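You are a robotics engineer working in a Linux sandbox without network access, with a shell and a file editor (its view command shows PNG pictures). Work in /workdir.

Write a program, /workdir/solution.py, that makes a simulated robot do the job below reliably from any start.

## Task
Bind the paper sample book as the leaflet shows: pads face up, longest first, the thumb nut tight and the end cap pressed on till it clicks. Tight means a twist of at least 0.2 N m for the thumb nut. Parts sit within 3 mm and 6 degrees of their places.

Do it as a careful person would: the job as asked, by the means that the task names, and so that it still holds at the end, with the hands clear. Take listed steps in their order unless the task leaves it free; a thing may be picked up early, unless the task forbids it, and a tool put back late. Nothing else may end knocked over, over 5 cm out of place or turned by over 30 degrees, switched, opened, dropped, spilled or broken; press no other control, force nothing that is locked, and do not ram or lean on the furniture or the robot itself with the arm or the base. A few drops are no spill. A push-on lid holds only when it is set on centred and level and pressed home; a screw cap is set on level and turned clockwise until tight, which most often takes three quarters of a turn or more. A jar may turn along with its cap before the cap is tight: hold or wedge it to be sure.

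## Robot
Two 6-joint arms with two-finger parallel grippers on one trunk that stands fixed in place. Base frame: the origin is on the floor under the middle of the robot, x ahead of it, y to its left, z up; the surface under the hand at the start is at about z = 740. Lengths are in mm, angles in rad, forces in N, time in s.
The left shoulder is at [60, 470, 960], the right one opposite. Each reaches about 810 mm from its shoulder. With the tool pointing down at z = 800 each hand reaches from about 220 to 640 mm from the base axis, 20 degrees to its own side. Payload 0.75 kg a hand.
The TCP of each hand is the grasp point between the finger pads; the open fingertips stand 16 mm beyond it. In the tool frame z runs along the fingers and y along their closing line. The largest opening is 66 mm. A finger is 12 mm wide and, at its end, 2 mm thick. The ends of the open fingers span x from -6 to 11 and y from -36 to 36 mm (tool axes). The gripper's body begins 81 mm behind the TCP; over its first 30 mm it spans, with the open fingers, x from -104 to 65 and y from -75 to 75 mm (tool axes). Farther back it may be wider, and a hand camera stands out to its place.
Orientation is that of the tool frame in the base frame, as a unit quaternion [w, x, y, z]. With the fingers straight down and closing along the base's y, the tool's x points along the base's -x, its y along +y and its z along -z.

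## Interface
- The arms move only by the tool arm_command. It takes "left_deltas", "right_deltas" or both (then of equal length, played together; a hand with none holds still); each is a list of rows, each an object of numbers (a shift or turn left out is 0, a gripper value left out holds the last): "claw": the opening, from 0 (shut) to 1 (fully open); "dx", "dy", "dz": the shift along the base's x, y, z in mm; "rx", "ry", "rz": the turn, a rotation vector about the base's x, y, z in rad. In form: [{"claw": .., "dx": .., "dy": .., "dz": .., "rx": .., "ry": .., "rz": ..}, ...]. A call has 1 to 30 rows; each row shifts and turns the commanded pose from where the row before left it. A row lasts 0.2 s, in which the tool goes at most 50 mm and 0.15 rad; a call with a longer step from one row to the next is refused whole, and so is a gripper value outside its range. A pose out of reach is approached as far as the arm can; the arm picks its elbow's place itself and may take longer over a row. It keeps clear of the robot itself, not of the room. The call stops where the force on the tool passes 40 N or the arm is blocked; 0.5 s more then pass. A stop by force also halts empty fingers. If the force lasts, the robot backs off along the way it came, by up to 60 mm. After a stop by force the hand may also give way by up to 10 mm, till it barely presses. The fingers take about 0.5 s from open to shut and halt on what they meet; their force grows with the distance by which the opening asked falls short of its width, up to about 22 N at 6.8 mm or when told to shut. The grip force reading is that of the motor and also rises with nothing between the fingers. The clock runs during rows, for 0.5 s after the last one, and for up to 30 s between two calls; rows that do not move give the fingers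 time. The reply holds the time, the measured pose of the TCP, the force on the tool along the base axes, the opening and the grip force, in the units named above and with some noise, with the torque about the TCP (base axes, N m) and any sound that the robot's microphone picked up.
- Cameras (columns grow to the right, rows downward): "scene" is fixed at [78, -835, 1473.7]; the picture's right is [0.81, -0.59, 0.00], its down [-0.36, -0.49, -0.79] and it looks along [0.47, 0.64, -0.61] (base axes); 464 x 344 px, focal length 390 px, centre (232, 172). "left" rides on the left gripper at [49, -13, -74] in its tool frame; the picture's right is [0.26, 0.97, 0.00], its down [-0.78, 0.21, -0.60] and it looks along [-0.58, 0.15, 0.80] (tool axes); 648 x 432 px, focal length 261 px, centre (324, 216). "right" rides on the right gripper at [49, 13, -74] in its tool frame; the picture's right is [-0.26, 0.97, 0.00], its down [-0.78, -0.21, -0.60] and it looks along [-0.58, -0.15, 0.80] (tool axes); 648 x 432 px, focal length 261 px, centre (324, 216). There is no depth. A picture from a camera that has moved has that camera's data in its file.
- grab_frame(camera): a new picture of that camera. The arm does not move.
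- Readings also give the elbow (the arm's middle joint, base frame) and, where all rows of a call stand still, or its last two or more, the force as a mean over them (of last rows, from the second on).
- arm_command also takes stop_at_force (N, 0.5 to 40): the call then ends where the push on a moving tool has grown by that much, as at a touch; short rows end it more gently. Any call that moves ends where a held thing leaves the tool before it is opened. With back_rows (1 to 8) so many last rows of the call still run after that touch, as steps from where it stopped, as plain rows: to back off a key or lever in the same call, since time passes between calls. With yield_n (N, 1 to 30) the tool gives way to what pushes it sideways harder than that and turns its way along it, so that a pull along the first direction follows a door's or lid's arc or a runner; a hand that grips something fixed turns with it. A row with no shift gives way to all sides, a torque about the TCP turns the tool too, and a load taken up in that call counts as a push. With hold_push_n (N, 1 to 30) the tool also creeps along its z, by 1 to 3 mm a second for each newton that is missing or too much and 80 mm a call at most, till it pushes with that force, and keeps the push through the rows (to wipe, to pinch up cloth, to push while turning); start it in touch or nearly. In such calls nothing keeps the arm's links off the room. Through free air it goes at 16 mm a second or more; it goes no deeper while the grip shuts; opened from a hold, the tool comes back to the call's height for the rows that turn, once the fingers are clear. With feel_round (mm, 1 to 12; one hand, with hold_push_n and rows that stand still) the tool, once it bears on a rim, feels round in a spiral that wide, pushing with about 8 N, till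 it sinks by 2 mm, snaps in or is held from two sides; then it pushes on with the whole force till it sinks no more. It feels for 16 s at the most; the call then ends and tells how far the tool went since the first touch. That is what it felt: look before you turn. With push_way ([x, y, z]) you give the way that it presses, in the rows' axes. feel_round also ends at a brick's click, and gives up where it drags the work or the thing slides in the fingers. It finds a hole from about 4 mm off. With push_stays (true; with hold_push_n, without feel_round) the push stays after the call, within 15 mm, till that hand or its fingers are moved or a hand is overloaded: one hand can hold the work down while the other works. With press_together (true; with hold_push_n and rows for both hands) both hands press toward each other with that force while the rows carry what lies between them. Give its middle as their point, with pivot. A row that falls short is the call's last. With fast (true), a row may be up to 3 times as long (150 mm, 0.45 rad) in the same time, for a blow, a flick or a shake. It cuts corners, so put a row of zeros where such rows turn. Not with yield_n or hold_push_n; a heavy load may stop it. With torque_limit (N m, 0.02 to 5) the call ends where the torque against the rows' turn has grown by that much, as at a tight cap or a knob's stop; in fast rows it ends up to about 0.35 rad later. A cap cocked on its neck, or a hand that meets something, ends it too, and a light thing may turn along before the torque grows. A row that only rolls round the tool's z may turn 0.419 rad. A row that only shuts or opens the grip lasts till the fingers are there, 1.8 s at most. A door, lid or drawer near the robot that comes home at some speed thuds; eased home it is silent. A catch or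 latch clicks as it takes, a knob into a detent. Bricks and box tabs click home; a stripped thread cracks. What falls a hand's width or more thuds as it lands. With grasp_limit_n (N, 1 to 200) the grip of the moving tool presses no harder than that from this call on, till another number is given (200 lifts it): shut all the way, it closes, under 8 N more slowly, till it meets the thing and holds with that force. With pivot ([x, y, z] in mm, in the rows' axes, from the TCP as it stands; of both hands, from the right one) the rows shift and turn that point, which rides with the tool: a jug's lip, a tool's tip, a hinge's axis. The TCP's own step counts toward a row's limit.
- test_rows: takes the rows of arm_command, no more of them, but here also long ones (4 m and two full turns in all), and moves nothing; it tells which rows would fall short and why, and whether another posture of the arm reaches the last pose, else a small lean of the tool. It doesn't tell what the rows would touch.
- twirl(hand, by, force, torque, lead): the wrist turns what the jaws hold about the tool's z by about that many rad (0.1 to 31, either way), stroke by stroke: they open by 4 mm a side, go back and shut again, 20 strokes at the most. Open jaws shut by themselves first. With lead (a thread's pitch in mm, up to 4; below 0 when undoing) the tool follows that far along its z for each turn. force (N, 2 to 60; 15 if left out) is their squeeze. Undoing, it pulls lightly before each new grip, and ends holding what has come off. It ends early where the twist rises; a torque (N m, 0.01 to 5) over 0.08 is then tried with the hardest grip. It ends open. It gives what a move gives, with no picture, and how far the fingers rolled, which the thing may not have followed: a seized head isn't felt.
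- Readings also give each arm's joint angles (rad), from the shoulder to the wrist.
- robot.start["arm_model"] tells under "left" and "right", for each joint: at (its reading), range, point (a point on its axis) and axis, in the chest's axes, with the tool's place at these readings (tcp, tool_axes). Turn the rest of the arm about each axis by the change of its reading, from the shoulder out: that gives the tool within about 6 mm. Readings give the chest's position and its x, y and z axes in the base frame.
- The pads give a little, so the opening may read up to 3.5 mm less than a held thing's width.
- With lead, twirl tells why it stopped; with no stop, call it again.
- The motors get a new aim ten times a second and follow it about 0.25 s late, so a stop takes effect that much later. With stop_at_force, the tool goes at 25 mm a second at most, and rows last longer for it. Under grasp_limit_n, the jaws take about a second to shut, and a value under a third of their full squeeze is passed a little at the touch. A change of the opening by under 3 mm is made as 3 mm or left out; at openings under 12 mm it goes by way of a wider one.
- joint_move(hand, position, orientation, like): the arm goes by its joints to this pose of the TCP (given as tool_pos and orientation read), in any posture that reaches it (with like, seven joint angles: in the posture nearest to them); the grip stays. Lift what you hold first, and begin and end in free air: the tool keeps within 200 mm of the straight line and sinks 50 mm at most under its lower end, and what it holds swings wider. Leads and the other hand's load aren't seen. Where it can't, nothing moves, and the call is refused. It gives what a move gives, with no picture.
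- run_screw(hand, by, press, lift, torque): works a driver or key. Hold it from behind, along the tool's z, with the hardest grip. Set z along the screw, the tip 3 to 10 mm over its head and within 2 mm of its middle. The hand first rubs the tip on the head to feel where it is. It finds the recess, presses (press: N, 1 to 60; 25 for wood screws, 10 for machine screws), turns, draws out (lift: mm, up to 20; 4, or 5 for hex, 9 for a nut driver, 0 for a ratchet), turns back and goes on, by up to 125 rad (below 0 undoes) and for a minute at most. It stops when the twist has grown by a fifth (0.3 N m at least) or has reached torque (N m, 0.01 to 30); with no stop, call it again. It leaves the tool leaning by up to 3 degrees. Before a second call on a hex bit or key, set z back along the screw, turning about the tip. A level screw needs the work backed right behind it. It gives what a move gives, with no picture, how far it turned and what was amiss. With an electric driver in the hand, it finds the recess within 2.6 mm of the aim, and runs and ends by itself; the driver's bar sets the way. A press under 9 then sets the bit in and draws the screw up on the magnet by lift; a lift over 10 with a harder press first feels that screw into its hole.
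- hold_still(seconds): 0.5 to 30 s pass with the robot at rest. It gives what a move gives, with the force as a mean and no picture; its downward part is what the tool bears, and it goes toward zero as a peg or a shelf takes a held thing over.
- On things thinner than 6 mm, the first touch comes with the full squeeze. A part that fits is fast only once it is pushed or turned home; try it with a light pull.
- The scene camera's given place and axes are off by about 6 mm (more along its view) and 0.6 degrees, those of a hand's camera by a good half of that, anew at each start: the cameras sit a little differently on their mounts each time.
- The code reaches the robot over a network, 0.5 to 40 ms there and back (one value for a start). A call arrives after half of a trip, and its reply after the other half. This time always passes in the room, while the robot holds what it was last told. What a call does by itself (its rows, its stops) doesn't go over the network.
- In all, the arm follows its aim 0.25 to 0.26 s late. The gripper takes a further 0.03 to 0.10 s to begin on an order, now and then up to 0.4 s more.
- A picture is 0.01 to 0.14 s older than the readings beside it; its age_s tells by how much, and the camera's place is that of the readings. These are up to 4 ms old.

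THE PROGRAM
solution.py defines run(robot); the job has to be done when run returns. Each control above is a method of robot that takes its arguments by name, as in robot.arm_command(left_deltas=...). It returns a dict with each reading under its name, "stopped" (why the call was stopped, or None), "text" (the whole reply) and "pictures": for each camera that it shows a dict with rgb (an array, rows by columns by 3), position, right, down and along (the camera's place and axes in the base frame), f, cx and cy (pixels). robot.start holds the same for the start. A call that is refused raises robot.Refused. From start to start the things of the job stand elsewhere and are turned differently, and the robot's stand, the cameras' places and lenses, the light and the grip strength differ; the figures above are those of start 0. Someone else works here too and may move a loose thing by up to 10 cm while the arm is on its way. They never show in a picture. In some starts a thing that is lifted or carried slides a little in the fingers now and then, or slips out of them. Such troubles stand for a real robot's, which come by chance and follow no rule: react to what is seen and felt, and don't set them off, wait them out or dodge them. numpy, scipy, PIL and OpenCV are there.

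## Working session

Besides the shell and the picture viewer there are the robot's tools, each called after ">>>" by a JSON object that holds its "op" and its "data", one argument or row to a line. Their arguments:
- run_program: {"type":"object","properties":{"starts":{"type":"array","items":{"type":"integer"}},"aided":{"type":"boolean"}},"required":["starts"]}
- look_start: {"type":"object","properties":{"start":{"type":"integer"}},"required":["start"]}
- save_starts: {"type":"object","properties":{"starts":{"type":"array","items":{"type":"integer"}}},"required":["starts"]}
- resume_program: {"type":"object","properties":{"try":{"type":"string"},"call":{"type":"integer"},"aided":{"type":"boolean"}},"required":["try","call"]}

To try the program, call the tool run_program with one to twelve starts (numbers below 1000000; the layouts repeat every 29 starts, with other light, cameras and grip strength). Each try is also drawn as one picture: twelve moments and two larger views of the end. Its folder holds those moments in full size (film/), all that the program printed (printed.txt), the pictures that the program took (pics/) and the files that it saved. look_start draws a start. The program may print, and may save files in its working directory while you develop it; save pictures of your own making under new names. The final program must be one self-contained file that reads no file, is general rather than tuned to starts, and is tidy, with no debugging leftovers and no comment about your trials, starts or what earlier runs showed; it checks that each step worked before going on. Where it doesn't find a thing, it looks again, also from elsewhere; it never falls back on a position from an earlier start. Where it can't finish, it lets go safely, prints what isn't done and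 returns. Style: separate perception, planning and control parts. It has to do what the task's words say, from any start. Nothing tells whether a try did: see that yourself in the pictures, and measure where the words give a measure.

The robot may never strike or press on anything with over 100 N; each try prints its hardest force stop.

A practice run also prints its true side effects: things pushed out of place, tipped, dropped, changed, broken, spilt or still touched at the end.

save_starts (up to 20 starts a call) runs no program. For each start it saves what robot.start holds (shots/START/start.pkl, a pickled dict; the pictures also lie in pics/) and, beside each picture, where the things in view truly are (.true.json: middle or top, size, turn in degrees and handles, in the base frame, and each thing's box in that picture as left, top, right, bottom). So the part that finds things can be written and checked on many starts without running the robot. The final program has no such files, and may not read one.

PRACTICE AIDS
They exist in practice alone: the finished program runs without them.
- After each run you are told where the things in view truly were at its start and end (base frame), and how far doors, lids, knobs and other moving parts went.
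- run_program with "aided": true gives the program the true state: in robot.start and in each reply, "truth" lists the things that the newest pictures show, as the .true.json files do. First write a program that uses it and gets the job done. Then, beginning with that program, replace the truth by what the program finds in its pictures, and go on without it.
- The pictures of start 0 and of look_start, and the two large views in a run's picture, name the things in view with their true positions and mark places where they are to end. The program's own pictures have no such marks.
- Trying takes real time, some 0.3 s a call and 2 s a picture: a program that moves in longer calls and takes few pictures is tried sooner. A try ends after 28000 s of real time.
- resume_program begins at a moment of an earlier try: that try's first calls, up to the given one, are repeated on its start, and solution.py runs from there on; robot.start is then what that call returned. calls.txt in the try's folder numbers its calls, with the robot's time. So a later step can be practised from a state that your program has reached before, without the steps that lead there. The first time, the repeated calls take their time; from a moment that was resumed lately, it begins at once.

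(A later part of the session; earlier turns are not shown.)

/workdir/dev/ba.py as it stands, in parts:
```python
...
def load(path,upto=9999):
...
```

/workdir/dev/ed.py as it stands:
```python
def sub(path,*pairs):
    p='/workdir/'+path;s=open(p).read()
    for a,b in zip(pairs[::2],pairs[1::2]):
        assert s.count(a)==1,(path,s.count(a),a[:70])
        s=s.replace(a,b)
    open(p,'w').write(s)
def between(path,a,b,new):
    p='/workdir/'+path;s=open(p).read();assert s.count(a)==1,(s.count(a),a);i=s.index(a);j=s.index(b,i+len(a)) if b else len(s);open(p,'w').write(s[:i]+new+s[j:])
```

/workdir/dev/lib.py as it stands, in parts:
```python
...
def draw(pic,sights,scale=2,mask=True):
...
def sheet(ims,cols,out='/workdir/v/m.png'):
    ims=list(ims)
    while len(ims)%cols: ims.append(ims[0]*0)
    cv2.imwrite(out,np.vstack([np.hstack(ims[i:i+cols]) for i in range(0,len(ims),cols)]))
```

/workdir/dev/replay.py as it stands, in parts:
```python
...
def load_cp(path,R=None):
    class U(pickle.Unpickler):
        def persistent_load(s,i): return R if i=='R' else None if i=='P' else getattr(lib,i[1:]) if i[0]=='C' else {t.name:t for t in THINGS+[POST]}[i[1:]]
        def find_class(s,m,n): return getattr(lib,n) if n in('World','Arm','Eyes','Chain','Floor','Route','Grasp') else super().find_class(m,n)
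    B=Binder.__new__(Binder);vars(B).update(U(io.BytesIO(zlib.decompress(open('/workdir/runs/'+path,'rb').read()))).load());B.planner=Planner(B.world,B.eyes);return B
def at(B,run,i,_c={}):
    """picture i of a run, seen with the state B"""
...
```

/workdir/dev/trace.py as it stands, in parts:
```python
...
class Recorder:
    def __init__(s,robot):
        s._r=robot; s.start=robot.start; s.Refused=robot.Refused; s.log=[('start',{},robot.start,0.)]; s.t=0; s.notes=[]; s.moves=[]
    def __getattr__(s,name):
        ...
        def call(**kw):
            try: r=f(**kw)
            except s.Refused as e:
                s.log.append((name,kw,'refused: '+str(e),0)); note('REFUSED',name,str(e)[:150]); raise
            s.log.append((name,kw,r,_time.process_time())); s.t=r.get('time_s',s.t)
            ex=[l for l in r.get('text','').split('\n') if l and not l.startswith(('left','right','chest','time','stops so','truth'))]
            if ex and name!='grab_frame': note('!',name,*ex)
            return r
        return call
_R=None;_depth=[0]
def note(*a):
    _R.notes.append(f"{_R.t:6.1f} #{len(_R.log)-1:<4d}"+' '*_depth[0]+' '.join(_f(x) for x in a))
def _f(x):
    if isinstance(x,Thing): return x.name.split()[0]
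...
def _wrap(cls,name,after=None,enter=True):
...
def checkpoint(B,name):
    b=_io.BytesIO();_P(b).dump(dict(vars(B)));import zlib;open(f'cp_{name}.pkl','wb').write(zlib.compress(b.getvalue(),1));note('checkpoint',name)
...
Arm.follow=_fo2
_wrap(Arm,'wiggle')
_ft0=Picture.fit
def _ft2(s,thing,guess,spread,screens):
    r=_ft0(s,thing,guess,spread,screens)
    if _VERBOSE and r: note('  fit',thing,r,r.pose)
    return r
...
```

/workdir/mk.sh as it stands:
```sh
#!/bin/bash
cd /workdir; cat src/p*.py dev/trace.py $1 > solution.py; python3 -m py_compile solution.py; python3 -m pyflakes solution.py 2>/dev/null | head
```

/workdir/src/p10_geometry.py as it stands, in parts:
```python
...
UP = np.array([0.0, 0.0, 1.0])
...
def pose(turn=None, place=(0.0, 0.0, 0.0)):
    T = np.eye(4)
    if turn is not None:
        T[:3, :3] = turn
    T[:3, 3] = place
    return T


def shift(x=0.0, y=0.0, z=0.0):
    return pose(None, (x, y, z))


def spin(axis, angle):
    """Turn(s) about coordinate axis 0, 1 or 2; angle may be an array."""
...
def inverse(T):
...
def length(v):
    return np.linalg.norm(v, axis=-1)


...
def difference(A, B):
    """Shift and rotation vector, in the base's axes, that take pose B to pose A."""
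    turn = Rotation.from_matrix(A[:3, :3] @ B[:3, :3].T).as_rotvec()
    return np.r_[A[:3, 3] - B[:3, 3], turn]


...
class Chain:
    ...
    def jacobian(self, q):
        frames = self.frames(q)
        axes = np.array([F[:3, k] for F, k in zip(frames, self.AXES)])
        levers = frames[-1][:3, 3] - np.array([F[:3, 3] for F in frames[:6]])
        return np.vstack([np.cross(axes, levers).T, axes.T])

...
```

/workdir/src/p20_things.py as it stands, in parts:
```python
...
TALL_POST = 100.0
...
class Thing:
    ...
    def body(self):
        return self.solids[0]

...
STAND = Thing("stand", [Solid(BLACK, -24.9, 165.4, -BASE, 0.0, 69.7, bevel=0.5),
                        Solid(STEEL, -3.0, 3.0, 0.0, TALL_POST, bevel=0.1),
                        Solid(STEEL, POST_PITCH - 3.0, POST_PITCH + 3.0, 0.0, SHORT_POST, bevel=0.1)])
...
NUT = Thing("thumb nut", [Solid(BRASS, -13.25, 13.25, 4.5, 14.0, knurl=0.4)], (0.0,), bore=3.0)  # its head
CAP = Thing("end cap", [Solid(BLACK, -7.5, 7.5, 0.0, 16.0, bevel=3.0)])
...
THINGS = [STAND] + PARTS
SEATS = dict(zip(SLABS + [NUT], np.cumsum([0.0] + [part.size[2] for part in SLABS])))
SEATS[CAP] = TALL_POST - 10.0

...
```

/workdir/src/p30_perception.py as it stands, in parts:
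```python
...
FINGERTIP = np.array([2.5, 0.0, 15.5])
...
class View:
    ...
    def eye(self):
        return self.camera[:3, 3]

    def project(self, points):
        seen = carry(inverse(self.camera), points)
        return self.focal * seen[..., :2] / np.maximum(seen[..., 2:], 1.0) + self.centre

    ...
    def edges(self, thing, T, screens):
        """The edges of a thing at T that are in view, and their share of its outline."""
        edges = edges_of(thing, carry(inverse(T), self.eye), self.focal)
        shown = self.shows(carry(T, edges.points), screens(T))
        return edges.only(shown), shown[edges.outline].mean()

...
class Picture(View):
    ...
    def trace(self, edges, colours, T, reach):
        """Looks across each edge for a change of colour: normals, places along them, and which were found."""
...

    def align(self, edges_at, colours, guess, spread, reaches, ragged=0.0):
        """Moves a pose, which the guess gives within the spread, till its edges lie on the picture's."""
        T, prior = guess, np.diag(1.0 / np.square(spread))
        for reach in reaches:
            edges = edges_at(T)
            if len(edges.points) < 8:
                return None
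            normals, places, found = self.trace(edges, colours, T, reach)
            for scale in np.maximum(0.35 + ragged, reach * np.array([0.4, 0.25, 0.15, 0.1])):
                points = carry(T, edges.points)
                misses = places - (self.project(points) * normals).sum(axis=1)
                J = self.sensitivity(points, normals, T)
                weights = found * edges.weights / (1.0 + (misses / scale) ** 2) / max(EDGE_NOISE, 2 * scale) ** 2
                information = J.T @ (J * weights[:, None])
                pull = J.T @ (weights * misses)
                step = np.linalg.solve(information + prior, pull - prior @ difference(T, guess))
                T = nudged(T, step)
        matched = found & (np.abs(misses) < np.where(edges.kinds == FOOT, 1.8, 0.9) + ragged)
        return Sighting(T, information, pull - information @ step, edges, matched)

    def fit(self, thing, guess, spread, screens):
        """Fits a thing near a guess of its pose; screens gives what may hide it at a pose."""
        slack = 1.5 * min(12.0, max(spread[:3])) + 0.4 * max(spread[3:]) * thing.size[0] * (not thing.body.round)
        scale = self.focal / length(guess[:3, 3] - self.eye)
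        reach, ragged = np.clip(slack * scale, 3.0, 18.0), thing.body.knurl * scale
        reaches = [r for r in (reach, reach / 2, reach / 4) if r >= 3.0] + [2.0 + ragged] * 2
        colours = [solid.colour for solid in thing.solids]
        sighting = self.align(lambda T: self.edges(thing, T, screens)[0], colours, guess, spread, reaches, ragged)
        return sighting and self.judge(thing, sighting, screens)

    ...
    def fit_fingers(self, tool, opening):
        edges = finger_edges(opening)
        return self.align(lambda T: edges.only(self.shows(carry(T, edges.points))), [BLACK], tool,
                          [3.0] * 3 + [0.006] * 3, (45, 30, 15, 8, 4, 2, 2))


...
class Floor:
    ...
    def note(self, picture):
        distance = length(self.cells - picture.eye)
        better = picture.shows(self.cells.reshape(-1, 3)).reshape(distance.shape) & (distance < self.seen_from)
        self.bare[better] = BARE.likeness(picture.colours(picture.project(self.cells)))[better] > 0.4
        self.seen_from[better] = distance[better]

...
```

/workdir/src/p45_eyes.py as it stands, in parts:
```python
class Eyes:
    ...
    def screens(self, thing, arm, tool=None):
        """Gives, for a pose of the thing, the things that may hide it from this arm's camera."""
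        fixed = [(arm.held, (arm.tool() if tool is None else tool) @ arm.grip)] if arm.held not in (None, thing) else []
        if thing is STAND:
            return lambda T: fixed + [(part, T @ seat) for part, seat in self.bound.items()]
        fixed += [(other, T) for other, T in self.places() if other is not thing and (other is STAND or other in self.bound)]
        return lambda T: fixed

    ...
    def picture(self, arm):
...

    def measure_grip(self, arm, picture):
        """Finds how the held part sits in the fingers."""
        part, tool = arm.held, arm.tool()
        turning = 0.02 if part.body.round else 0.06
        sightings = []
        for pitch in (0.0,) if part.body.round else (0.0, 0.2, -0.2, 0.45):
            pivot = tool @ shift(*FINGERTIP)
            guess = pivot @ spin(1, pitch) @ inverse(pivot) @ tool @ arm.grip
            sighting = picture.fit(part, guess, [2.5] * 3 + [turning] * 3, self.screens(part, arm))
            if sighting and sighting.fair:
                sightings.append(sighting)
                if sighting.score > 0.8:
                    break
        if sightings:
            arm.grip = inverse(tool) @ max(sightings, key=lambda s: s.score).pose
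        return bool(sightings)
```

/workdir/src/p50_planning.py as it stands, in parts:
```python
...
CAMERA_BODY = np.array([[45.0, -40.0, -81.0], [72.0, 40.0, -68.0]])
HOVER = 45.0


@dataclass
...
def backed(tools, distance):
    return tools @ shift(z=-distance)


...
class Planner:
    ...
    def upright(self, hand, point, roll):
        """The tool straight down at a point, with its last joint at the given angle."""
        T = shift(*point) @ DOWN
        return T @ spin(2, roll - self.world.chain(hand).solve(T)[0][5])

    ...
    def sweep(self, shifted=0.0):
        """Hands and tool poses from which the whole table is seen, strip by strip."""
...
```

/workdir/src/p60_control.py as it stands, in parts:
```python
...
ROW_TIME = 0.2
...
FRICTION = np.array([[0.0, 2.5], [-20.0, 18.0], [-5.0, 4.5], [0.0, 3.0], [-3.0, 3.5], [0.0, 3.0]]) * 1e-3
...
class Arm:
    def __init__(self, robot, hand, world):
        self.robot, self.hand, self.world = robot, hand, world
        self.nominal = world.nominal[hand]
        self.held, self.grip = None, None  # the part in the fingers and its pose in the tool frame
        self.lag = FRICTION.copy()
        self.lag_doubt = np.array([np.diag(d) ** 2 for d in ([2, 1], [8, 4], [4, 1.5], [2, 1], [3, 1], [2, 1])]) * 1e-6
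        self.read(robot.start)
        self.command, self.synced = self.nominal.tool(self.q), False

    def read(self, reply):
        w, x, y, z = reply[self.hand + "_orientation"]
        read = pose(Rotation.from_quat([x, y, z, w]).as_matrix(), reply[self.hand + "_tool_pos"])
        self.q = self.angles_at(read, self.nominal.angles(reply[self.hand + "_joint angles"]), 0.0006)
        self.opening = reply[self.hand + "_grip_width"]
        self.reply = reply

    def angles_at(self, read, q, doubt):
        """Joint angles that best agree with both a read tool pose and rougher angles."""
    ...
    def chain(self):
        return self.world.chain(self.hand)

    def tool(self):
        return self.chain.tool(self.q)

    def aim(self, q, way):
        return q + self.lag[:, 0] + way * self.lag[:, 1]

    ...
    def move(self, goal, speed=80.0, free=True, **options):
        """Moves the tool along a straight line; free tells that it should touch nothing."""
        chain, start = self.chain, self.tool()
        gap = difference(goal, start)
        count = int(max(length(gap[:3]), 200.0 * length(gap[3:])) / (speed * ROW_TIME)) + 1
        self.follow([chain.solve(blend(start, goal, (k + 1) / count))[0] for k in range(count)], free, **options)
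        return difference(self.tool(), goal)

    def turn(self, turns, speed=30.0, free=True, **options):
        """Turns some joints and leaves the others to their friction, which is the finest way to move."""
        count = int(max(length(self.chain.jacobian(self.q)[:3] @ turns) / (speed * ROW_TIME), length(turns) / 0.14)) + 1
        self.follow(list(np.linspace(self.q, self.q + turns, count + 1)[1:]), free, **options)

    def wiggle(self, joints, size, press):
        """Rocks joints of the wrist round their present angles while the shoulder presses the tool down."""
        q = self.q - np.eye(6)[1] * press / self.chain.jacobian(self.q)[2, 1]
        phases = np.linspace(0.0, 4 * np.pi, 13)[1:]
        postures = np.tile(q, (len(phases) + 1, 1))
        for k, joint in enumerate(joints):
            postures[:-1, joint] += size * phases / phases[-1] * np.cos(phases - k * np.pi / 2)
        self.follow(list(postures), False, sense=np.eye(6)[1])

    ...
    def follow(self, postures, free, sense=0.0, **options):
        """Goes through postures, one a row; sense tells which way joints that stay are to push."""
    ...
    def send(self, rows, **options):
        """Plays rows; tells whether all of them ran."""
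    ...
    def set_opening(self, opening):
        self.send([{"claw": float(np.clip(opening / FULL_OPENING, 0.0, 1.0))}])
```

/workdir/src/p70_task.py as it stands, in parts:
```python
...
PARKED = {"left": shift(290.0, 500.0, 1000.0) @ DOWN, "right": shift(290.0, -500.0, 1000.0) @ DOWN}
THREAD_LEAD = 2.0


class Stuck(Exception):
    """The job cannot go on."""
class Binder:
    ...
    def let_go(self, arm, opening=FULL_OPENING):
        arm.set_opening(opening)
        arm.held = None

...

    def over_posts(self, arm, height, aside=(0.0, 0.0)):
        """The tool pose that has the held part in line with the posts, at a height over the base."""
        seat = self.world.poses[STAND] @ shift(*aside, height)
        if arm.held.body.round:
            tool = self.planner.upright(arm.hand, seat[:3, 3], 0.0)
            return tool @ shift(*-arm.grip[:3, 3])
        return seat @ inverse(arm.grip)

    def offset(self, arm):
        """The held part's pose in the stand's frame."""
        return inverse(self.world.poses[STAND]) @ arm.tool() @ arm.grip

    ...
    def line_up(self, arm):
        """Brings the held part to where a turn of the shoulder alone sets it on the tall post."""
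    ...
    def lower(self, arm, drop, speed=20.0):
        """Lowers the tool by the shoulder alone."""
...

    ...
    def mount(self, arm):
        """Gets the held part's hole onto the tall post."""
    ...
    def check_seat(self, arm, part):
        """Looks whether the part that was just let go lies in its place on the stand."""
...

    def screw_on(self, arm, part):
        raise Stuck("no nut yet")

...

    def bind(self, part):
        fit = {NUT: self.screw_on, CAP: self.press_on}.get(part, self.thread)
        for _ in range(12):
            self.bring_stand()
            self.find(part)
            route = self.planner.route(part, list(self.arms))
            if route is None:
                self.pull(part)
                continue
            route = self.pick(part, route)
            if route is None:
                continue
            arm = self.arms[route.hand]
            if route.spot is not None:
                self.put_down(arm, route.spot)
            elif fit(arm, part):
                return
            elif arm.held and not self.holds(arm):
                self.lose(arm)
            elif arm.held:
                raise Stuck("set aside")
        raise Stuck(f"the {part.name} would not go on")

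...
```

```bash
cd /workdir/runs/019_start17 && grep -E "ST|!|Trace|Error" notes.txt | cut -c1-220
```

```text
   0.0 #1   ST start 0.00 24.60 [-0.82  0.24 96.56] [3.8 2.8 5.4] [-0.33  0.23 -0.03] [([572.0, -164.0, 797.0], -6.0, 0), ([502.0, -158.0, 856.0], 130.0, 0)]
  70.7 #3   ST ccw -1.00 24.60 [-1.03 -0.28 97.33] [-8.1 -5.2 -3.3] [ 0.13 -0.38  0.  ] [([572.0, -164.0, 797.0], -6.0, 0), ([502.0, -158.0, 857.0], -173.0, 1)]
  74.0 #5   ST ccw -2.60 24.60 [ 0.12 -0.78 98.96] [ 0.9  0.5 -0.3] [-0.16  0.06  0.  ] [([572.0, -164.0, 797.0], -6.0, 0), ([503.0, -158.0, 859.0], -81.0, 1)]
  75.6 #7   ST down86 -2.60 24.60 [ 0.34 -0.18 88.37] [10.7  7.6 -1.5] [-0.2   0.1  -0.01] [([572.0, -164.0, 797.0], -6.0, 0), ([503.0, -157.0, 849.0], -81.0, 0)]
  76.9 #9   ST down82 -2.60 24.60 [-0.21 -0.2  80.55] [0.1 0.  8.7] [-0.2   0.43 -0.02] [([572.0, -164.0, 797.0], -6.0, 0), ([502.0, -157.0, 841.0], -81.0, 0)]
  78.0 #11  ST down79 -2.60 24.60 [-0.19  0.07 80.43] [ 7.4  5.9 -2.4] [-0.25  0.2  -0.01] [([572.0, -164.0, 797.0], -6.0, 0), ([502.0, -157.0, 841.0], -81.0, 0)]
  79.2 #13  ST down77 -2.60 24.60 [ 0.26  0.1  80.37] [15.4 12.4  0.4] [-0.39  0.41 -0.03] [([572.0, -164.0, 797.0], -6.0, 0), ([503.0, -157.0, 841.0], -81.0, 0)]
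  81.5 #14  ST cw -1.75 24.60 [-0.99  0.88 81.09] [-5.5 -3.3 -2.7] [-0.26  0.    0.1 ] 
  83.8 #16  ST cw -0.90 24.60 [-0.22  0.49 80.28] [ 4.4  3.  -0.9] [-0.28  0.24  0.06] [([572.0, -164.0, 797.0], -6.0, 0), ([502.0, -157.0, 841.0], -178.0, 0)]
  86.1 #17  ST cw -0.06 24.40 [-0.48 -0.11 80.24] [-3.  -2.1 -2.4] [-0.23  0.25  0.04] 
  88.5 #19  ST cw 0.79 24.40 [-0.14 -0.62 80.32] [-7.1 -6.1 -4.9] [ 0.15 -0.28  0.1 ] [([572.0, -165.0, 797.0], -5.0, 0), ([502.0, -158.0, 840.0], 85.0, 0)]
  90.8 #20  ST cw 1.64 24.40 [ 0.02 -1.43 80.07] [ 5.5  2.8 -1.4] [-0.12  0.06  0.08] 
  93.1 #22  ST cw 2.49 24.40 [ 0.06 -1.07 79.8 ] [12.4  8.8  2.3] [-0.22  0.3   0.08] [([572.0, -165.0, 797.0], -5.0, 0), ([502.0, -158.0, 840.0], -12.0, 0)]
  94.0 #24  ST open 2.49 35.60 [ 0.16 -1.4  80.11] [ 1.6  0.8 -1.3] [ 0.12 -0.06  0.04] [([572.0, -165.0, 797.0], -5.0, 0), ([502.0, -158.0, 840.0], -12.0, 0)]
 104.9 #29  ST regrip -2.60 23.00 [ 1.64  0.27 80.59] [ 6.8  4.1 -2.6] [ 0.03 -0.26  0.03] [([571.0, -164.0, 797.0], -6.0, 0), ([502.0, -157.0, 840.0], -12.0, 0)]
 107.2 #30  ST cw -1.75 23.00 [ 0.22 -0.46 80.79] [-15.7 -10.5   0.3] [ 0.04 -0.31  0.12] 
 109.6 #32  ST cw -0.91 23.00 [-0.39 -0.49 80.58] [ 2.1  0.9 -0.2] [-0.14 -0.02  0.08] [([571.0, -163.0, 797.0], -6.0, 0), ([502.0, -156.0, 840.0], -110.0, 0)]
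 111.9 #33  ST cw -0.06 23.00 [-2.33  0.84 80.35] [0.3 0.5 0.1] [ 0.17 -0.03  0.05] 
 114.2 #35  ST cw 0.79 23.00 [-2.85  2.06 80.48] [7.5 6.3 0.7] [0.03 0.38 0.06] [([571.0, -163.0, 797.0], -6.0, 0), ([502.0, -155.0, 839.0], 152.0, 0)]
 116.5 #36  ST cw 1.64 23.00 [-2.3   2.19 80.37] [-2.3 -2.5  0.3] [ 0.14 -0.07  0.05] 
 118.8 #38  ST cw 2.49 23.00 [-0.91  2.16 80.17] [ 0.  -0.7 -0.7] [ 0.07 -0.09  0.06] [([571.0, -164.0, 797.0], -6.0, 0), ([501.0, -157.0, 839.0], 55.0, 0)]
 119.8 #40  ST open 2.49 35.80 [-1.04  2.56 80.28] [ 1.2  1.8 -0.7] [ 0.16 -0.35  0.05] [([571.0, -164.0, 797.0], -6.0, 0), ([501.0, -157.0, 839.0], 55.0, 0)]
 130.7 #45  ST regrip -2.60 24.40 [ 0.23 -0.03 76.18] [7.8 7.  8.6] [-0.13  0.45 -0.09] [([571.0, -164.0, 797.0], -6.0, 0), ([501.0, -157.0, 839.0], 55.0, 0)]
 133.1 #46  ST cw -1.76 23.50 [-0.21 -0.69 76.32] [-14.6 -10.8  -6.5] [ 0.26 -0.33  0.06] 
 135.4 #48  ST cw -0.91 23.00 [-1.75 -1.01 76.08] [-4.3 -1.  -1.4] [-0.23  0.29  0.06] [([571.0, -163.0, 797.0], -7.0, 0), ([501.0, -154.0, 839.0], -31.0, 0)]
 137.7 #49  ST cw -0.06 23.00 [-4.51  0.6  76.17] [-5.2 -2.  -1.9] [0.03 0.01 0.08] 
 140.1 #51  ST cw 0.79 23.00 [-5.24  2.73 76.02] [-1.   0.8 -4.5] [ 0.16 -0.17  0.06] [([571.0, -163.0, 797.0], -7.0, 0), ([501.0, -155.0, 839.0], -126.0, 0)]
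 142.4 #52  ST cw 1.63 23.00 [-4.08  3.17 75.91] [ 9.8  6.9 -2. ] [-0.09  0.22  0.03] 
 144.8 #54  ST cw 2.48 23.00 [-1.95  2.33 75.98] [-1.8 -2.4 -5.3] [ 0.11 -0.37  0.14] [([569.0, -165.0, 797.0], -5.0, 0), ([499.0, -158.0, 838.0], 137.0, 0)]
 145.7 #56  ST open 2.49 35.80 [-2.93  2.46 75.77] [ 0.8  0.2 -2.4] [ 0.13 -0.32  0.08] [([569.0, -165.0, 797.0], -5.0, 0), ([499.0, -158.0, 838.0], 137.0, 0)]
 156.6 #61  ST regrip -2.60 23.20 [ 1.84 -0.23 77.46] [14.3  9.8  0. ] [-0.07  0.19 -0.01] [([569.0, -164.0, 797.0], -5.0, 0), ([499.0, -158.0, 838.0], 138.0, 0)]
 158.9 #62  ST cw -1.75 23.20 [ 0.14  0.1  77.79] [-3.8 -1.4  1.2] [-0.35  0.22  0.09] 
 161.2 #64  ST cw -0.91 23.20 [-2.52  0.71 77.37] [-12.3  -7.8   0.7] [ 0.29 -0.33  0.1 ] [([569.0, -161.0, 797.0], -8.0, 0), ([500.0, -152.0, 838.0], 41.0, 0)]
 163.6 #65  ST cw -0.06 23.20 [-5.87  2.32 78.22] [-9.8 -6.8 -0.6] [-0.13  0.2   0.07] 
 165.8 #67  ST cw 0.78 23.20 [-7.69  4.84 77.74] [-3.5 -1.2  0.9] [0.16 0.21 0.06] [([569.0, -161.0, 797.0], -7.0, 0), ([500.0, -152.0, 838.0], -56.0, 0)]
 168.2 #68  ST cw 1.62 23.20 [-6.54  6.01 77.4 ] [15.5 12.6  1.1] [-0.09  0.33  0.05] 
 170.5 #70  ST cw 2.47 23.00 [-3.49  6.13 77.36] [11.7  7.   0.1] [-0.08 -0.02  0.08] [([568.0, -163.0, 797.0], -6.0, 0), ([498.0, -156.0, 838.0], -154.0, 0)]
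 171.4 #72  ST open 2.48 36.10 [-4.33  6.41 77.37] [ 6.2  4.9 -1.6] [ 0.17 -0.37  0.03] [([568.0, -163.0, 797.0], -6.0, 0), ([498.0, -156.0, 838.0], -155.0, 0)]
 182.4 #77  ST regrip -2.60 22.70 [ 1.28  0.31 77.53] [ 8.   7.  -0.7] [-0.01 -0.3   0.04] [([567.0, -164.0, 798.0], -6.0, 0), ([498.0, -158.0, 838.0], -91.0, 1)]
```

```bash
cat > /workdir/dev/x5.py <<'E'

def tr(name,r=None):
    r=r or _R.log[-1][2]
    return [(t['centre'],t['yaw'],t['tilt']) for t in r.get('truth',[]) if any(n in t['name'] for n in name)].__repr__()
def st(B,arm,tag,pic=True):
    r=arm.reply
    if pic:
        p=B.eyes.picture(arm)
        if arm.held: B.eyes.measure_grip(arm,p)
    note('ST',tag,arm.opening,difference(inverse(B.world.poses[STAND])@arm.tool()@arm.grip,np.eye(4))[:3],np.array(r[arm.hand+'_force']),np.array(r[arm.hand+'_ft_torque']),tr(['cap','stand']) if pic else '')
def _press(self,arm,part):
    if not self.aim(arm): raise Stuck('aim')
    checkpoint(self,'aimed')
    self.line_up(arm);st(self,arm,'lined')
    self.lower(arm,self.offset(arm)[2,3]-TALL_POST+4.5);st(self,arm,'low')
    checkpoint(self,'mounted')
    for k in range(6):
        self.lower(arm,2.5);st(self,arm,'low')
    for n in (8,14,20):
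        arm.send([{"dz":0.}]*10,hold_push_n=n);st(self,arm,f'push{n}')
    arm.set_opening(30);st(self,arm,'open')
    raise Stuck('end')
Binder.press_on=_press
def _run(robot):
    B=Binder(robot);B.sweep(THINGS,whole=True)
    try: B.bind(CAP)
    except Stuck as e: print(e)
E
cd /workdir && ./mk.sh dev/x5.py
```

```text
(no output)
```

>>> {"op": "run_program", "data": {
  "starts": [17],
  "aided": true
}}

```text
start 17: the program ran to its end; ended at 66 s after 71 calls; force stops 0; side effects: none; picture: runs/020_start17/film.png
truly, at the start (base frame, mm): sample book stand middle [572.0, -164.0, 797.0], turned -6.0 degrees; white sample pad middle [502.0, 45.0, 755.0], turned -84.0 degrees; pink sample pad middle [672.0, -395.0, 755.0], turned -94.0 degrees; yellow sample pad middle [502.0, -395.0, 755.0], turned -88.0 degrees; blue sample pad middle [586.0, 50.0, 755.0], turned -89.0 degrees; green sample pad middle [417.0, 40.0, 755.0], turned -84.0 degrees; orange sample pad middle [587.0, -395.0, 755.0], turned -94.0 degrees; purple sample pad middle [411.0, 212.0, 755.0], turned -88.0 degrees; cream sample pad middle [571.0, -551.0, 755.0], turned -89.0 degrees; red sample pad middle [581.0, 212.0, 755.0], turned -87.0 degrees; cover board middle [496.0, 212.0, 754.0], turned -87.0 degrees; clamp plate middle [329.0, -308.0, 743.0], turned 178.0 degrees; thumb nut middle [445.0, -121.0, 747.0], turned 174.0 degrees; end cap middle [367.0, -443.0, 748.0], turned -78.0 degrees; slat rest middle [502.0, 45.0, 746.0], turned -87.0 degrees; slat rest middle [496.0, 212.0, 746.0], turned -90.0 degrees
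truly, at the end (base frame, mm): sample book stand middle [572.0, -164.0, 797.0], turned -6.0 degrees; white sample pad middle [502.0, 45.0, 755.0], turned -84.0 degrees; pink sample pad middle [672.0, -395.0, 755.0], turned -94.0 degrees; yellow sample pad middle [502.0, -395.0, 755.0], turned -88.0 degrees; green sample pad middle [417.0, 40.0, 755.0], turned -84.0 degrees; orange sample pad middle [587.0, -395.0, 755.0], turned -94.0 degrees; purple sample pad middle [411.0, 212.0, 755.0], turned -88.0 degrees; cream sample pad middle [571.0, -551.0, 755.0], turned -89.0 degrees; red sample pad middle [581.0, 212.0, 755.0], turned -87.0 degrees; cover board middle [496.0, 212.0, 754.0], turned -87.0 degrees; clamp plate middle [329.0, -308.0, 743.0], turned 178.0 degrees; thumb nut middle [445.0, -121.0, 747.0], turned 174.0 degrees; end cap middle [502.0, -157.0, 853.0], turned 50.0 degrees; slat rest middle [502.0, 45.0, 746.0], turned -87.0 degrees; slat rest middle [587.0, -395.0, 746.0], turned -90.0 degrees; leaflet middle [827.0, -188.0, 873.0], turned -89.0 degrees
end
cpu 13
```

```bash
cd /workdir/runs/020_start17 && grep -A80 "bind end" notes.txt | grep -v "move R" | cut -c1-220
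```

```text
  31.8 #32  > bind end
  31.8 #32   > pick end route[right c0.7 x0 lean0 turn-90 w15 ]
  31.8 #32    > inspect R end (374.1,-443.3,757.8 y90.9 s0.0)
  34.1 #34     < observe r end sh1.00 sc1.00 sp0.03 mk0.91 (374.4,-443.1,740.0 y-1.9 s0.0)
  34.1 #34    < inspect pic
  35.4 #36    < observe r end sh1.00 sc1.00 sp0.02 mk0.95 (374.0,-443.3,740.0 y-1.8 s0.0)
  41.2 #41    < set_opening R 0.00 13.70
  42.7 #43    grip True [-0.08 -1.05 -0.65 -0.08  0.05 -0.  ] tip [0.09 4.28 3.16]
  42.7 #43   < pick route[right c-1.3 x0 lean0 turn-90 w15 ]
  42.7 #43   > aim R
  45.0 #45    grip True [ 0.92  0.95 -0.66 -0.02  0.13 -0.02] tip [-0.84  3.33  3.81]
  45.0 #45    < observe r stand sh0.64 sc0.99 sp0.05 mk0.95 (510.4,-156.5,753.7 y-5.8 s0.0)
  45.0 #45   < aim True
  45.0 #45   checkpoint aimed
  48.0 #47    turn [ 0.   0.   0.   3.2 -1.9 -0.5] err [ 0.1 -1.6  1.   3.3  2.6 -6.7] [-0.91  0.22  0.59]
  49.1 #48    turn [ 0.   0.   0.  -3.5 -3.5  6.9] err [-0.1  0.3 -0.9  2.4  3.8  1.3] [-0.7   0.03  0.07]
  49.1 #48   < line_up [ -0.25   0.4  103.61   0.14  -0.55 132.01]
  49.1 #49   grip True [-1.03 -0.71  0.53  0.03  0.09  0.  ] tip [0.18 4.05 3.28]
  49.1 #49   ST lined 13.70 [  0.91  -0.37 103.86] [-9.3 -7.1 -3.6] [ 0.31 -0.28  0.05] [([572.0, -164.0, 797.0], -6.0, 0), ([502.0, -158.0, 867.0], 50.0, 0)]
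  50.7 #50   turn [ 0.  15.2  0.   0.   0.   0. ] err [ 1.  -5.2 -0.1 -0.1 -1.1  1.3] [0.25 0.84 2.88]
  50.7 #51   grip True [-0.01 -0.01 -0.01  0.02  0.15 -0.  ] tip [0.18 4.06 3.29]
  50.7 #51   ST low 13.70 [-0.05 -0.52 98.37] [-6.  -5.8  4.6] [-0.03  0.15  0.  ] [([572.0, -164.0, 797.0], -6.0, 0), ([501.0, -158.0, 861.0], 50.0, 0)]
  50.7 #51   checkpoint mounted
  51.9 #52   turn [0.  4.6 0.  0.  0.  0. ] err [ 0.6  0.  -0.7  1.1 -2.6 -0.7] [0.28 0.84 0.19]
  51.9 #53   grip True [-0.02 -0.03 -0.06  0.01  0.13  0.  ] tip [0.19 4.09 3.35]
  51.9 #53   ST low 13.70 [-0.21 -0.44 96.03] [-11.6  -8.1   1.6] [0.03 0.04 0.04] [([572.0, -164.0, 797.0], -6.0, 0), ([501.0, -158.0, 859.0], 50.0, 1)]
  53.1 #54   turn [0.  4.6 0.  0.  0.  0. ] err [ 0.4 -3.1  0.1  0.2 -2.6 -0.3] [0.52 0.65 1.67]
  53.1 #55   grip True [-0.04 -0.03 -0.03  0.01  0.1   0.  ] tip [0.23 4.12 3.38]
  53.1 #55   ST low 13.70 [-0.26 -0.3  95.25] [-3.  -1.5  3.7] [-0.11  0.28 -0.04] [([572.0, -164.0, 797.0], -6.0, 0), ([501.0, -158.0, 858.0], 50.0, 1)]
  54.2 #56   turn [0.  4.6 0.  0.  0.  0. ] err [ 0.  -2.4  1.3 -0.  -3.7 -0.8] [0.51 0.36 0.89]
  54.2 #57   grip True [-0.02 -0.01 -0.02  0.01  0.1  -0.  ] tip [0.24 4.13 3.4 ]
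  54.2 #57   ST low 13.70 [-0.27 -0.29 93.74] [-7.1 -5.6  1.9] [-0.03  0.2   0.01] [([572.0, -164.0, 797.0], -6.0, 0), ([501.0, -158.0, 857.0], 50.0, 1)]
  55.4 #58   turn [0.  4.6 0.  0.  0.  0. ] err [ 0.1 -1.7 -0.5 -0.7 -2.9  0.3] [0.75 0.46 1.05]
  55.4 #59   grip True [-0.03  0.02  0.06  0.02  0.1  -0.  ] tip [0.27 4.11 3.34]
  55.4 #59   ST low 13.70 [-0.27 -0.32 92.11] [-8.8 -7.6  0.6] [ 0.05  0.11 -0.01] [([572.0, -164.0, 797.0], -6.0, 0), ([501.0, -158.0, 855.0], 50.0, 1)]
  56.5 #60   turn [0.  4.6 0.  0.  0.  0. ] err [ 0.1 -3.2 -0.5 -0.6 -3.   0.3] [0.89 0.54 1.85]
  56.5 #61   grip True [-0.   -0.06 -0.09 -0.01  0.06  0.  ] tip [0.27 4.16 3.43]
  56.5 #61   ST low 13.70 [ 0.14  0.05 91.32] [-13.9 -11.3   2.6] [ 0.28 -0.25  0.01] [([572.0, -164.0, 797.0], -6.0, 0), ([501.0, -158.0, 854.0], 50.0, 1)]
  57.7 #62   turn [0.  4.6 0.  0.  0.  0. ] err [ 0.3 -4.9  0.4 -0.8 -1.3  0.3] [0.55 0.36 2.6 ]
  57.7 #63   grip True [ 0.01 -0.05 -0.1  -0.    0.07  0.  ] tip [0.25 4.21 3.53]
  57.7 #63   ST low 13.70 [ 0.2   0.13 91.27] [-8.8 -6.7  4.1] [ 0.22 -0.14  0.05] [([572.0, -164.0, 797.0], -6.0, 0), ([502.0, -158.0, 854.0], 50.0, 1)]
  60.2 #64   ! arm_command heard: snap
  60.2 #65   grip True [-0.07 -0.05 -0.05 -0.01  0.04  0.  ] tip [0.32 4.26 3.58]
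  60.2 #65   ST push8 13.70 [ 0.86  0.16 90.17] [ 1.  -1.  12.7] [-0.08  0.25  0.  ] [([572.0, -164.0, 797.0], -6.0, 0), ([502.0, -157.0, 853.0], 50.0, 0)]
  62.8 #67   grip True [-0.02 -0.    0.01 -0.01  0.03 -0.  ] tip [0.34 4.26 3.57]
  62.8 #67   ST push14 13.70 [ 1.3   0.37 90.01] [ 5.6  4.5 17.2] [-0.14  0.4   0.01] [([572.0, -164.0, 797.0], -6.0, 0), ([502.0, -157.0, 853.0], 50.0, 0)]
  65.4 #69   grip True [ 0.02  0.23  0.35  0.04  0.08 -0.  ] tip [0.32 4.04 3.21]
  65.4 #69   ST push20 13.70 [ 1.37  0.38 89.99] [ 4.5  3.6 23.5] [-0.22  0.5  -0.02] [([572.0, -164.0, 797.0], -6.0, 0), ([502.0, -157.0, 853.0], 50.0, 0)]
  66.3 #71   grip False [0. 0. 0. 0. 0. 0.] tip [0.32 4.04 3.21]
  66.3 #71   ST open 29.70 [-1.23 -1.61 71.28] [3.7 1.8 5.4] [-0.32  0.23  0.04] [([572.0, -164.0, 797.0], -6.0, 0), ([502.0, -157.0, 853.0], 50.0, 0)]
```

```bash
cd /workdir/dev && cat > n3.py <<'E'
from replay import *
B=load_cp('020_start17/cp_aimed.pkl');g0=B.arms['right'].grip.copy();ims=[];print(g0)
for i in (43,45,49,51,65):
    arm,p=at(B,'020_start17',i);arm.grip=g0
    g=p.fit(CAP,arm.tool()@arm.grip,[2.5]*3+[.02]*3,B.eyes.screens(CAP,arm));print(i,(inverse(arm.tool())@g.pose)[:3,2:].T[1],g.score,g.share)
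    u=p.project((arm.tool()@g0)[None,:3,3])[0].astype(int)*5
    p.image=p.image**.6
    ims.append(draw(p,[g],5,False)[u[1]-120:u[1]+380,u[0]-180:u[0]+180])
sheet(ims,5)
print([k for k in pickle.load(open('/workdir/runs/020_start17/log.pkl','rb'))[64][2]])
print(pickle.load(open('/workdir/runs/020_start17/log.pkl','rb'))[64][2]['text'][-300:])
E
python3 n3.py
```

```text
[[ 0.    1.    0.   -0.85]
 [ 1.   -0.   -0.    0.84]
 [-0.    0.   -1.   19.29]
 [ 0.    0.    0.    1.  ]]
43 [-2.13 -0.2  19.09] 1.0 0.525
45 [-0.79  0.92 19.19] 0.5714285714285714 0.525
49 [-1.56 -0.18 18.76] 0.95 0.5
51 [-1.53 -0.16 18.71] 0.9523809523809523 0.525
65 [-1.76 -0.21 19.03] 0.9 0.5
['stopped', 'text', 'time_s', 'left_tool_pos', 'left_orientation', 'left_force', 'left_mean force', 'left_ft_torque', 'left_grip_width', 'left_grasp_force', 'left_joint angles', 'left_elbow', 'right_tool_pos', 'right_orientation', 'right_force', 'right_mean force', 'right_ft_torque', 'right_grip_width', 'right_grasp_force', 'right_joint angles', 'right_elbow', "right joints allow a turn about the tool's z of", 'chest position', 'chest axes', 'heard', 'truth', 'pictures']
sp_force: 33.3
right_joint angles: [0.628, 0.799, 0.0, 0.99, -0.051, 1.391, 0.0]
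right_elbow: [266.9, -319.1, 1126.9]
right joints allow a turn about the tool's z of: [2.967, -2.967]
chest position: [-0.3, 0.1, 960.0]
chest axes: [[1.0, 0.0, 0.0003], [0.0, 1.0, 0.0], [-0.0003, 0.0, 1.0]]
heard: snap
```

View /workdir/v/m.png

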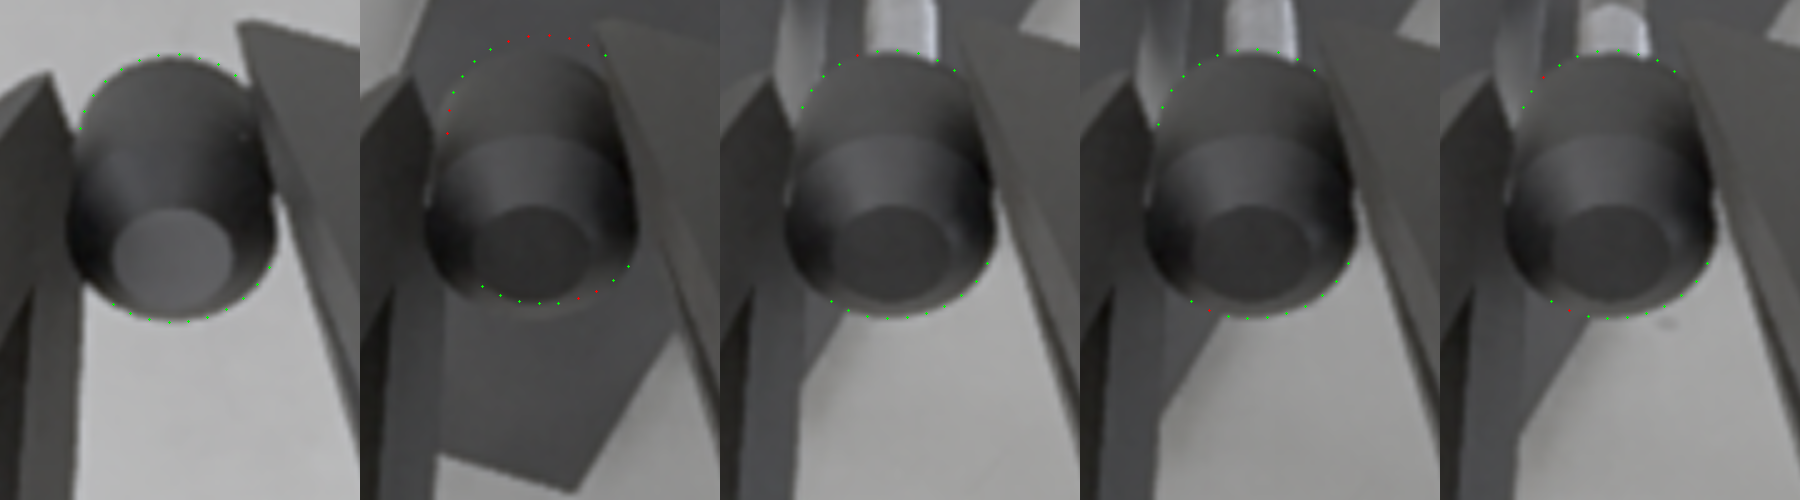

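```bash
cd /workdir/dev && python3 - <<'E'
from ed import *
import pickle
print(repr(pickle.load(open('/workdir/runs/020_start17/log.pkl','rb'))[64][2]['heard']), 'heard' in pickle.load(open('/workdir/runs/020_start17/log.pkl','rb'))[62][2])
sub('src/p30_perception.py',
'def align(self, edges_at, colours, guess, spread, reaches, ragged=0.0):\n        """Moves a pose, which the guess gives within the spread, till its edges lie on the picture\'s."""\n        T, prior = guess, np.diag(1.0 / np.square(spread))',
'def align(self, edges_at, colours, guess, prior, reaches, ragged=0.0):\n        """Moves a pose, of which a guess and its information are given, till its edges lie on the picture\'s."""\n        T = guess',
'''def fit(self, thing, guess, spread, screens):
        """Fits a thing near a guess of its pose; screens gives what may hide it at a pose."""''',
'''def fit(self, thing, guess, spread, screens, axes=np.eye(3)):
        """Fits a thing within a spread, in the given axes, of a guess; screens gives what may hide it at a pose."""''',
'''        sighting = self.align(lambda T: self.edges(thing, T, screens)[0], colours, guess, spread, reaches, ragged)''',
'''        root = np.kron(np.eye(2), axes) / spread
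        sighting = self.align(lambda T: self.edges(thing, T, screens)[0], colours, guess, root @ root.T, reaches, ragged)''',
'''[3.0] * 3 + [0.006] * 3, (45''','''np.diag(np.repeat([3.0, 0.006], 3) ** -2.0), (45''')
between('src/p45_eyes.py','    def measure_grip(',None,'''    def measure_grip(self, arm, picture):
        """Finds how the held part sits in the fingers; only a clearly better fit shows that it has slid."""
        part, tool = arm.held, arm.tool()
        pivot = tool @ shift(*FINGERTIP)
        slid = [2.5, 0.8, 2.5, 0.015, 0.02 if part.body.round else 0.06, 0.015]
        trials = [(0.0, [0.3] * 3 + [0.005] * 3), (0.0, slid)]
        trials += [] if part.body.round else [(pitch, slid) for pitch in (0.2, -0.2, 0.45, -0.45)]
        best = None
        for pitch, spread in trials:
            guess = pivot @ spin(1, pitch) @ inverse(pivot) @ tool @ arm.grip
            sighting = picture.fit(part, guess, spread, self.screens(part, arm), tool[:3, :3])
            if sighting and sighting.score > (best.score + 0.08 if best else 0.0):
                best = sighting
            if best and best.score > (0.8 if spread is slid else 0.92):
                break
        if best and best.fair:
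            arm.grip = inverse(tool) @ best.pose
        return bool(best and best.fair)
''')
sub('src/p60_control.py','''        self.reply = reply
''','''        self.reply = reply
        self.heard += str(reply.get("heard", ""))
''','''        self.lag = FRICTION.copy()
''','''        self.heard = ""
        self.lag = FRICTION.copy()
''','''    def wiggle(self''','''    def roll(self, angle, step=0.14, **options):
        """Turns the last joint's command on, and no other; tells whether nothing stopped it."""
        count = int(abs(angle) / step) + 1
        row = dict(zip(("rx", "ry", "rz"), (self.command[:3, 2] * angle / count).tolist()))
        self.command = self.command @ spin(2, angle)
        return self.send([row] * count + [{"dz": 0.0}], **options)

    def twist(self):
        """The torque with which what is held resists a clockwise turn."""
        return -np.dot(self.reply[self.hand + "_ft_torque"], self.tool()[:3, 2])

    def press(self, force):
        """Pushes along the fingers for a while."""
        self.send([{"dz": 0.0}] * 12, hold_push_n=force)
        self.command, self.synced = self.nominal.tool(self.q), False

    def wiggle(self''','def turn(self, turns, speed=30.0, free=True, **options):','def turn(self, turns, speed=30.0, free=True):',
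'count = int(max(length(self.chain.jacobian(self.q)[:3] @ turns) / (speed * ROW_TIME), length(turns) / 0.14)) + 1\n        self.follow(list(np.linspace(self.q, self.q + turns, count + 1)[1:]), free, **options)',
'count = int(length(self.chain.jacobian(self.q)[:3] @ turns) / (speed * ROW_TIME)) + 1\n        self.follow(list(np.linspace(self.q, self.q + turns, count + 1)[1:]), free)')
sub('src/p20_things.py','SEATS[CAP] = TALL_POST - 10.0','SEATS[CAP] = TALL_POST - 9.0\nTHREAD_START = SEATS[NUT] + 6.0  # the nut slides down the post this far')
sub('src/p70_task.py','THREAD_LEAD = 2.0\n','STROKE = 1.5 * np.pi  # an odd number of quarter turns, so that each new grip centres the nut the other way\nTIGHT = 0.33  # N m as read, which includes the wrist\'s friction\n',
'def over_posts(self, arm, height, aside=(0.0, 0.0)):','def over_posts(self, arm, height, aside=(0.0, 0.0), roll=0.0):','self.planner.upright(arm.hand, seat[:3, 3], 0.0)','self.planner.upright(arm.hand, seat[:3, 3], roll)')
between('src/p70_task.py','    def screw_on(','    def bind(','''    def stroke(self, arm):
        """Turns the held nut clockwise through one stroke, slowly once it bears; tells whether it is tight."""
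        if arm.roll(STROKE / 2 - arm.q[5], torque_limit=0.12):
            return False
        while arm.q[5] < STROKE / 2 + 0.4:
            note('twist', arm.q[5], arm.twist())
            if arm.twist() > TIGHT:
                return True
            arm.roll(0.03)
        return False

    def regrip(self, arm):
        """Rolls the open fingers back and shuts them on the nut, where it is now seen to be."""
        nut = arm.tool() @ arm.grip
        arm.roll(-STROKE / 2 - arm.q[5])
        for _ in range(3):
            sighting = self.eyes.picture(arm).fit(NUT, nut, [2.0] * 3 + [0.005] * 3, self.eyes.screens(NUT, arm))
            note('nut', sighting, sighting and inverse(self.world.poses[STAND]) @ sighting.pose, sighting and inverse(arm.tool()) @ sighting.pose)
            if sighting and sighting.fair:
                nut = sighting.pose
            goal = self.planner.upright(arm.hand, nut[:3, 3] + NUT_GRIP * UP, arm.q[5])
            if np.abs(difference(goal, arm.tool())[:3]).max() < 1.5:
                break
            arm.move(goal, 30.0)
        arm.set_opening(0.0)
        arm.held, arm.grip = NUT, inverse(arm.tool()) @ nut

    def screw_on(self, arm, part):
        if not self.mount(arm):
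            return False
        arm.roll(-STROKE / 2 - arm.q[5])
        arm.move(self.over_posts(arm, THREAD_START - 1.5, roll=arm.q[5]), 30.0, free=False)
        for _ in range(16):
            tight = self.stroke(arm)
            if tight:
                checkpoint(self, 'tight')
                self.eyes.picture(arm)
            self.let_go(arm, 44.0)
            if tight:
                self.eyes.bound[part] = shift(z=SEATS[part])
                arm.move(backed(arm.tool(), HOVER), free=False)
                return self.check_seat(arm, part)
            self.regrip(arm)
        raise Stuck("nut")

    def press_on(self, arm, part):
        arm.heard = ""
        if not self.mount(arm):
            return False
        self.lower(arm, self.offset(arm)[2, 3] - SEATS[part])
        for force in (10.0, 16.0, 23.0, 30.0):
            if arm.heard:
                break
            arm.press(force)
        self.let_go(arm, 34.0)
        self.eyes.bound[part] = shift(z=SEATS[part])
        arm.move(backed(arm.tool(), HOVER), free=False)
        return self.check_seat(arm, part)

''')
sub('src/p50_planning.py','HOVER = 45.0\n','HOVER = 45.0\nNUT_GRIP = 20.5  # height of the TCP over the nut\'s underside as it is turned\n')
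sub('dev/trace.py','def _ft2(s,thing,guess,spread,screens):\n    r=_ft0(s,thing,guess,spread,screens)','def _ft2(s,thing,*a):\n    r=_ft0(s,thing,*a)',
'_wrap(Arm,\'wiggle\')','''_wrap(Arm,'wiggle')
_wrap(Arm,'roll',lambda s,r,a,*x,**k:[float(a),r,s.q[5],s.twist(),s.opening],False)
_wrap(Arm,'press',lambda s,r,f:[f,s.tool(),s.reply[s.hand+'_force'],s.heard],False)''',
'''            if ex and name!='grab_frame': note('!',name,*ex)
''','''            if ex and name!='grab_frame': note('!',name,*ex)
            for t in r.get('truth',[]):
                c=np.r_[t['centre'],t['yaw'],t['tilt']];n=t['name']
                if not any(k in n for k in('sample','cover','clamp p','thumb','end cap')): continue
                o=s.seen.get(n);s.seen[n]=c
                if o is not None and (np.abs(c-o)>[1.5,1.5,1.5,2.5,2.5]).any(): note('T',n.split()[0] if 'stand' not in n else 'stand',o,'->',c)
''','s.moves=[]','s.moves=[]; s.seen={}')
E
cd /workdir && ./mk.sh; grep -n "np.dot(self.reply" src/p60*; grep -n "ST cw" runs/019_start17/notes.txt | head -2
```

```text
'snap' False
103:        return -np.dot(self.reply[self.hand + "_ft_torque"], self.tool()[:3, 2])
15:  81.5 #14  ST cw -1.75 24.60 [-0.99  0.88 81.09] [-5.5 -3.3 -2.7] [-0.26  0.    0.1 ] 
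17:  83.8 #16  ST cw -0.90 24.60 [-0.22  0.49 80.28] [ 4.4  3.  -0.9] [-0.28  0.24  0.06] [([572.0, -164.0, 797.0], -6.0, 0), ([502.0, -157.0, 841.0], -178.0, 0)]
```

```bash
cd /workdir && sed -i 's/return -np.dot(self.reply\[self.hand + "_ft_torque"\], self.tool()\[:3, 2\])/return -np.dot(self.reply[self.hand + "_ft_torque"], self.nominal.tool(self.q)[:3, 2])/' src/p60_control.py && ./mk.sh
```

```text
(no output)
```

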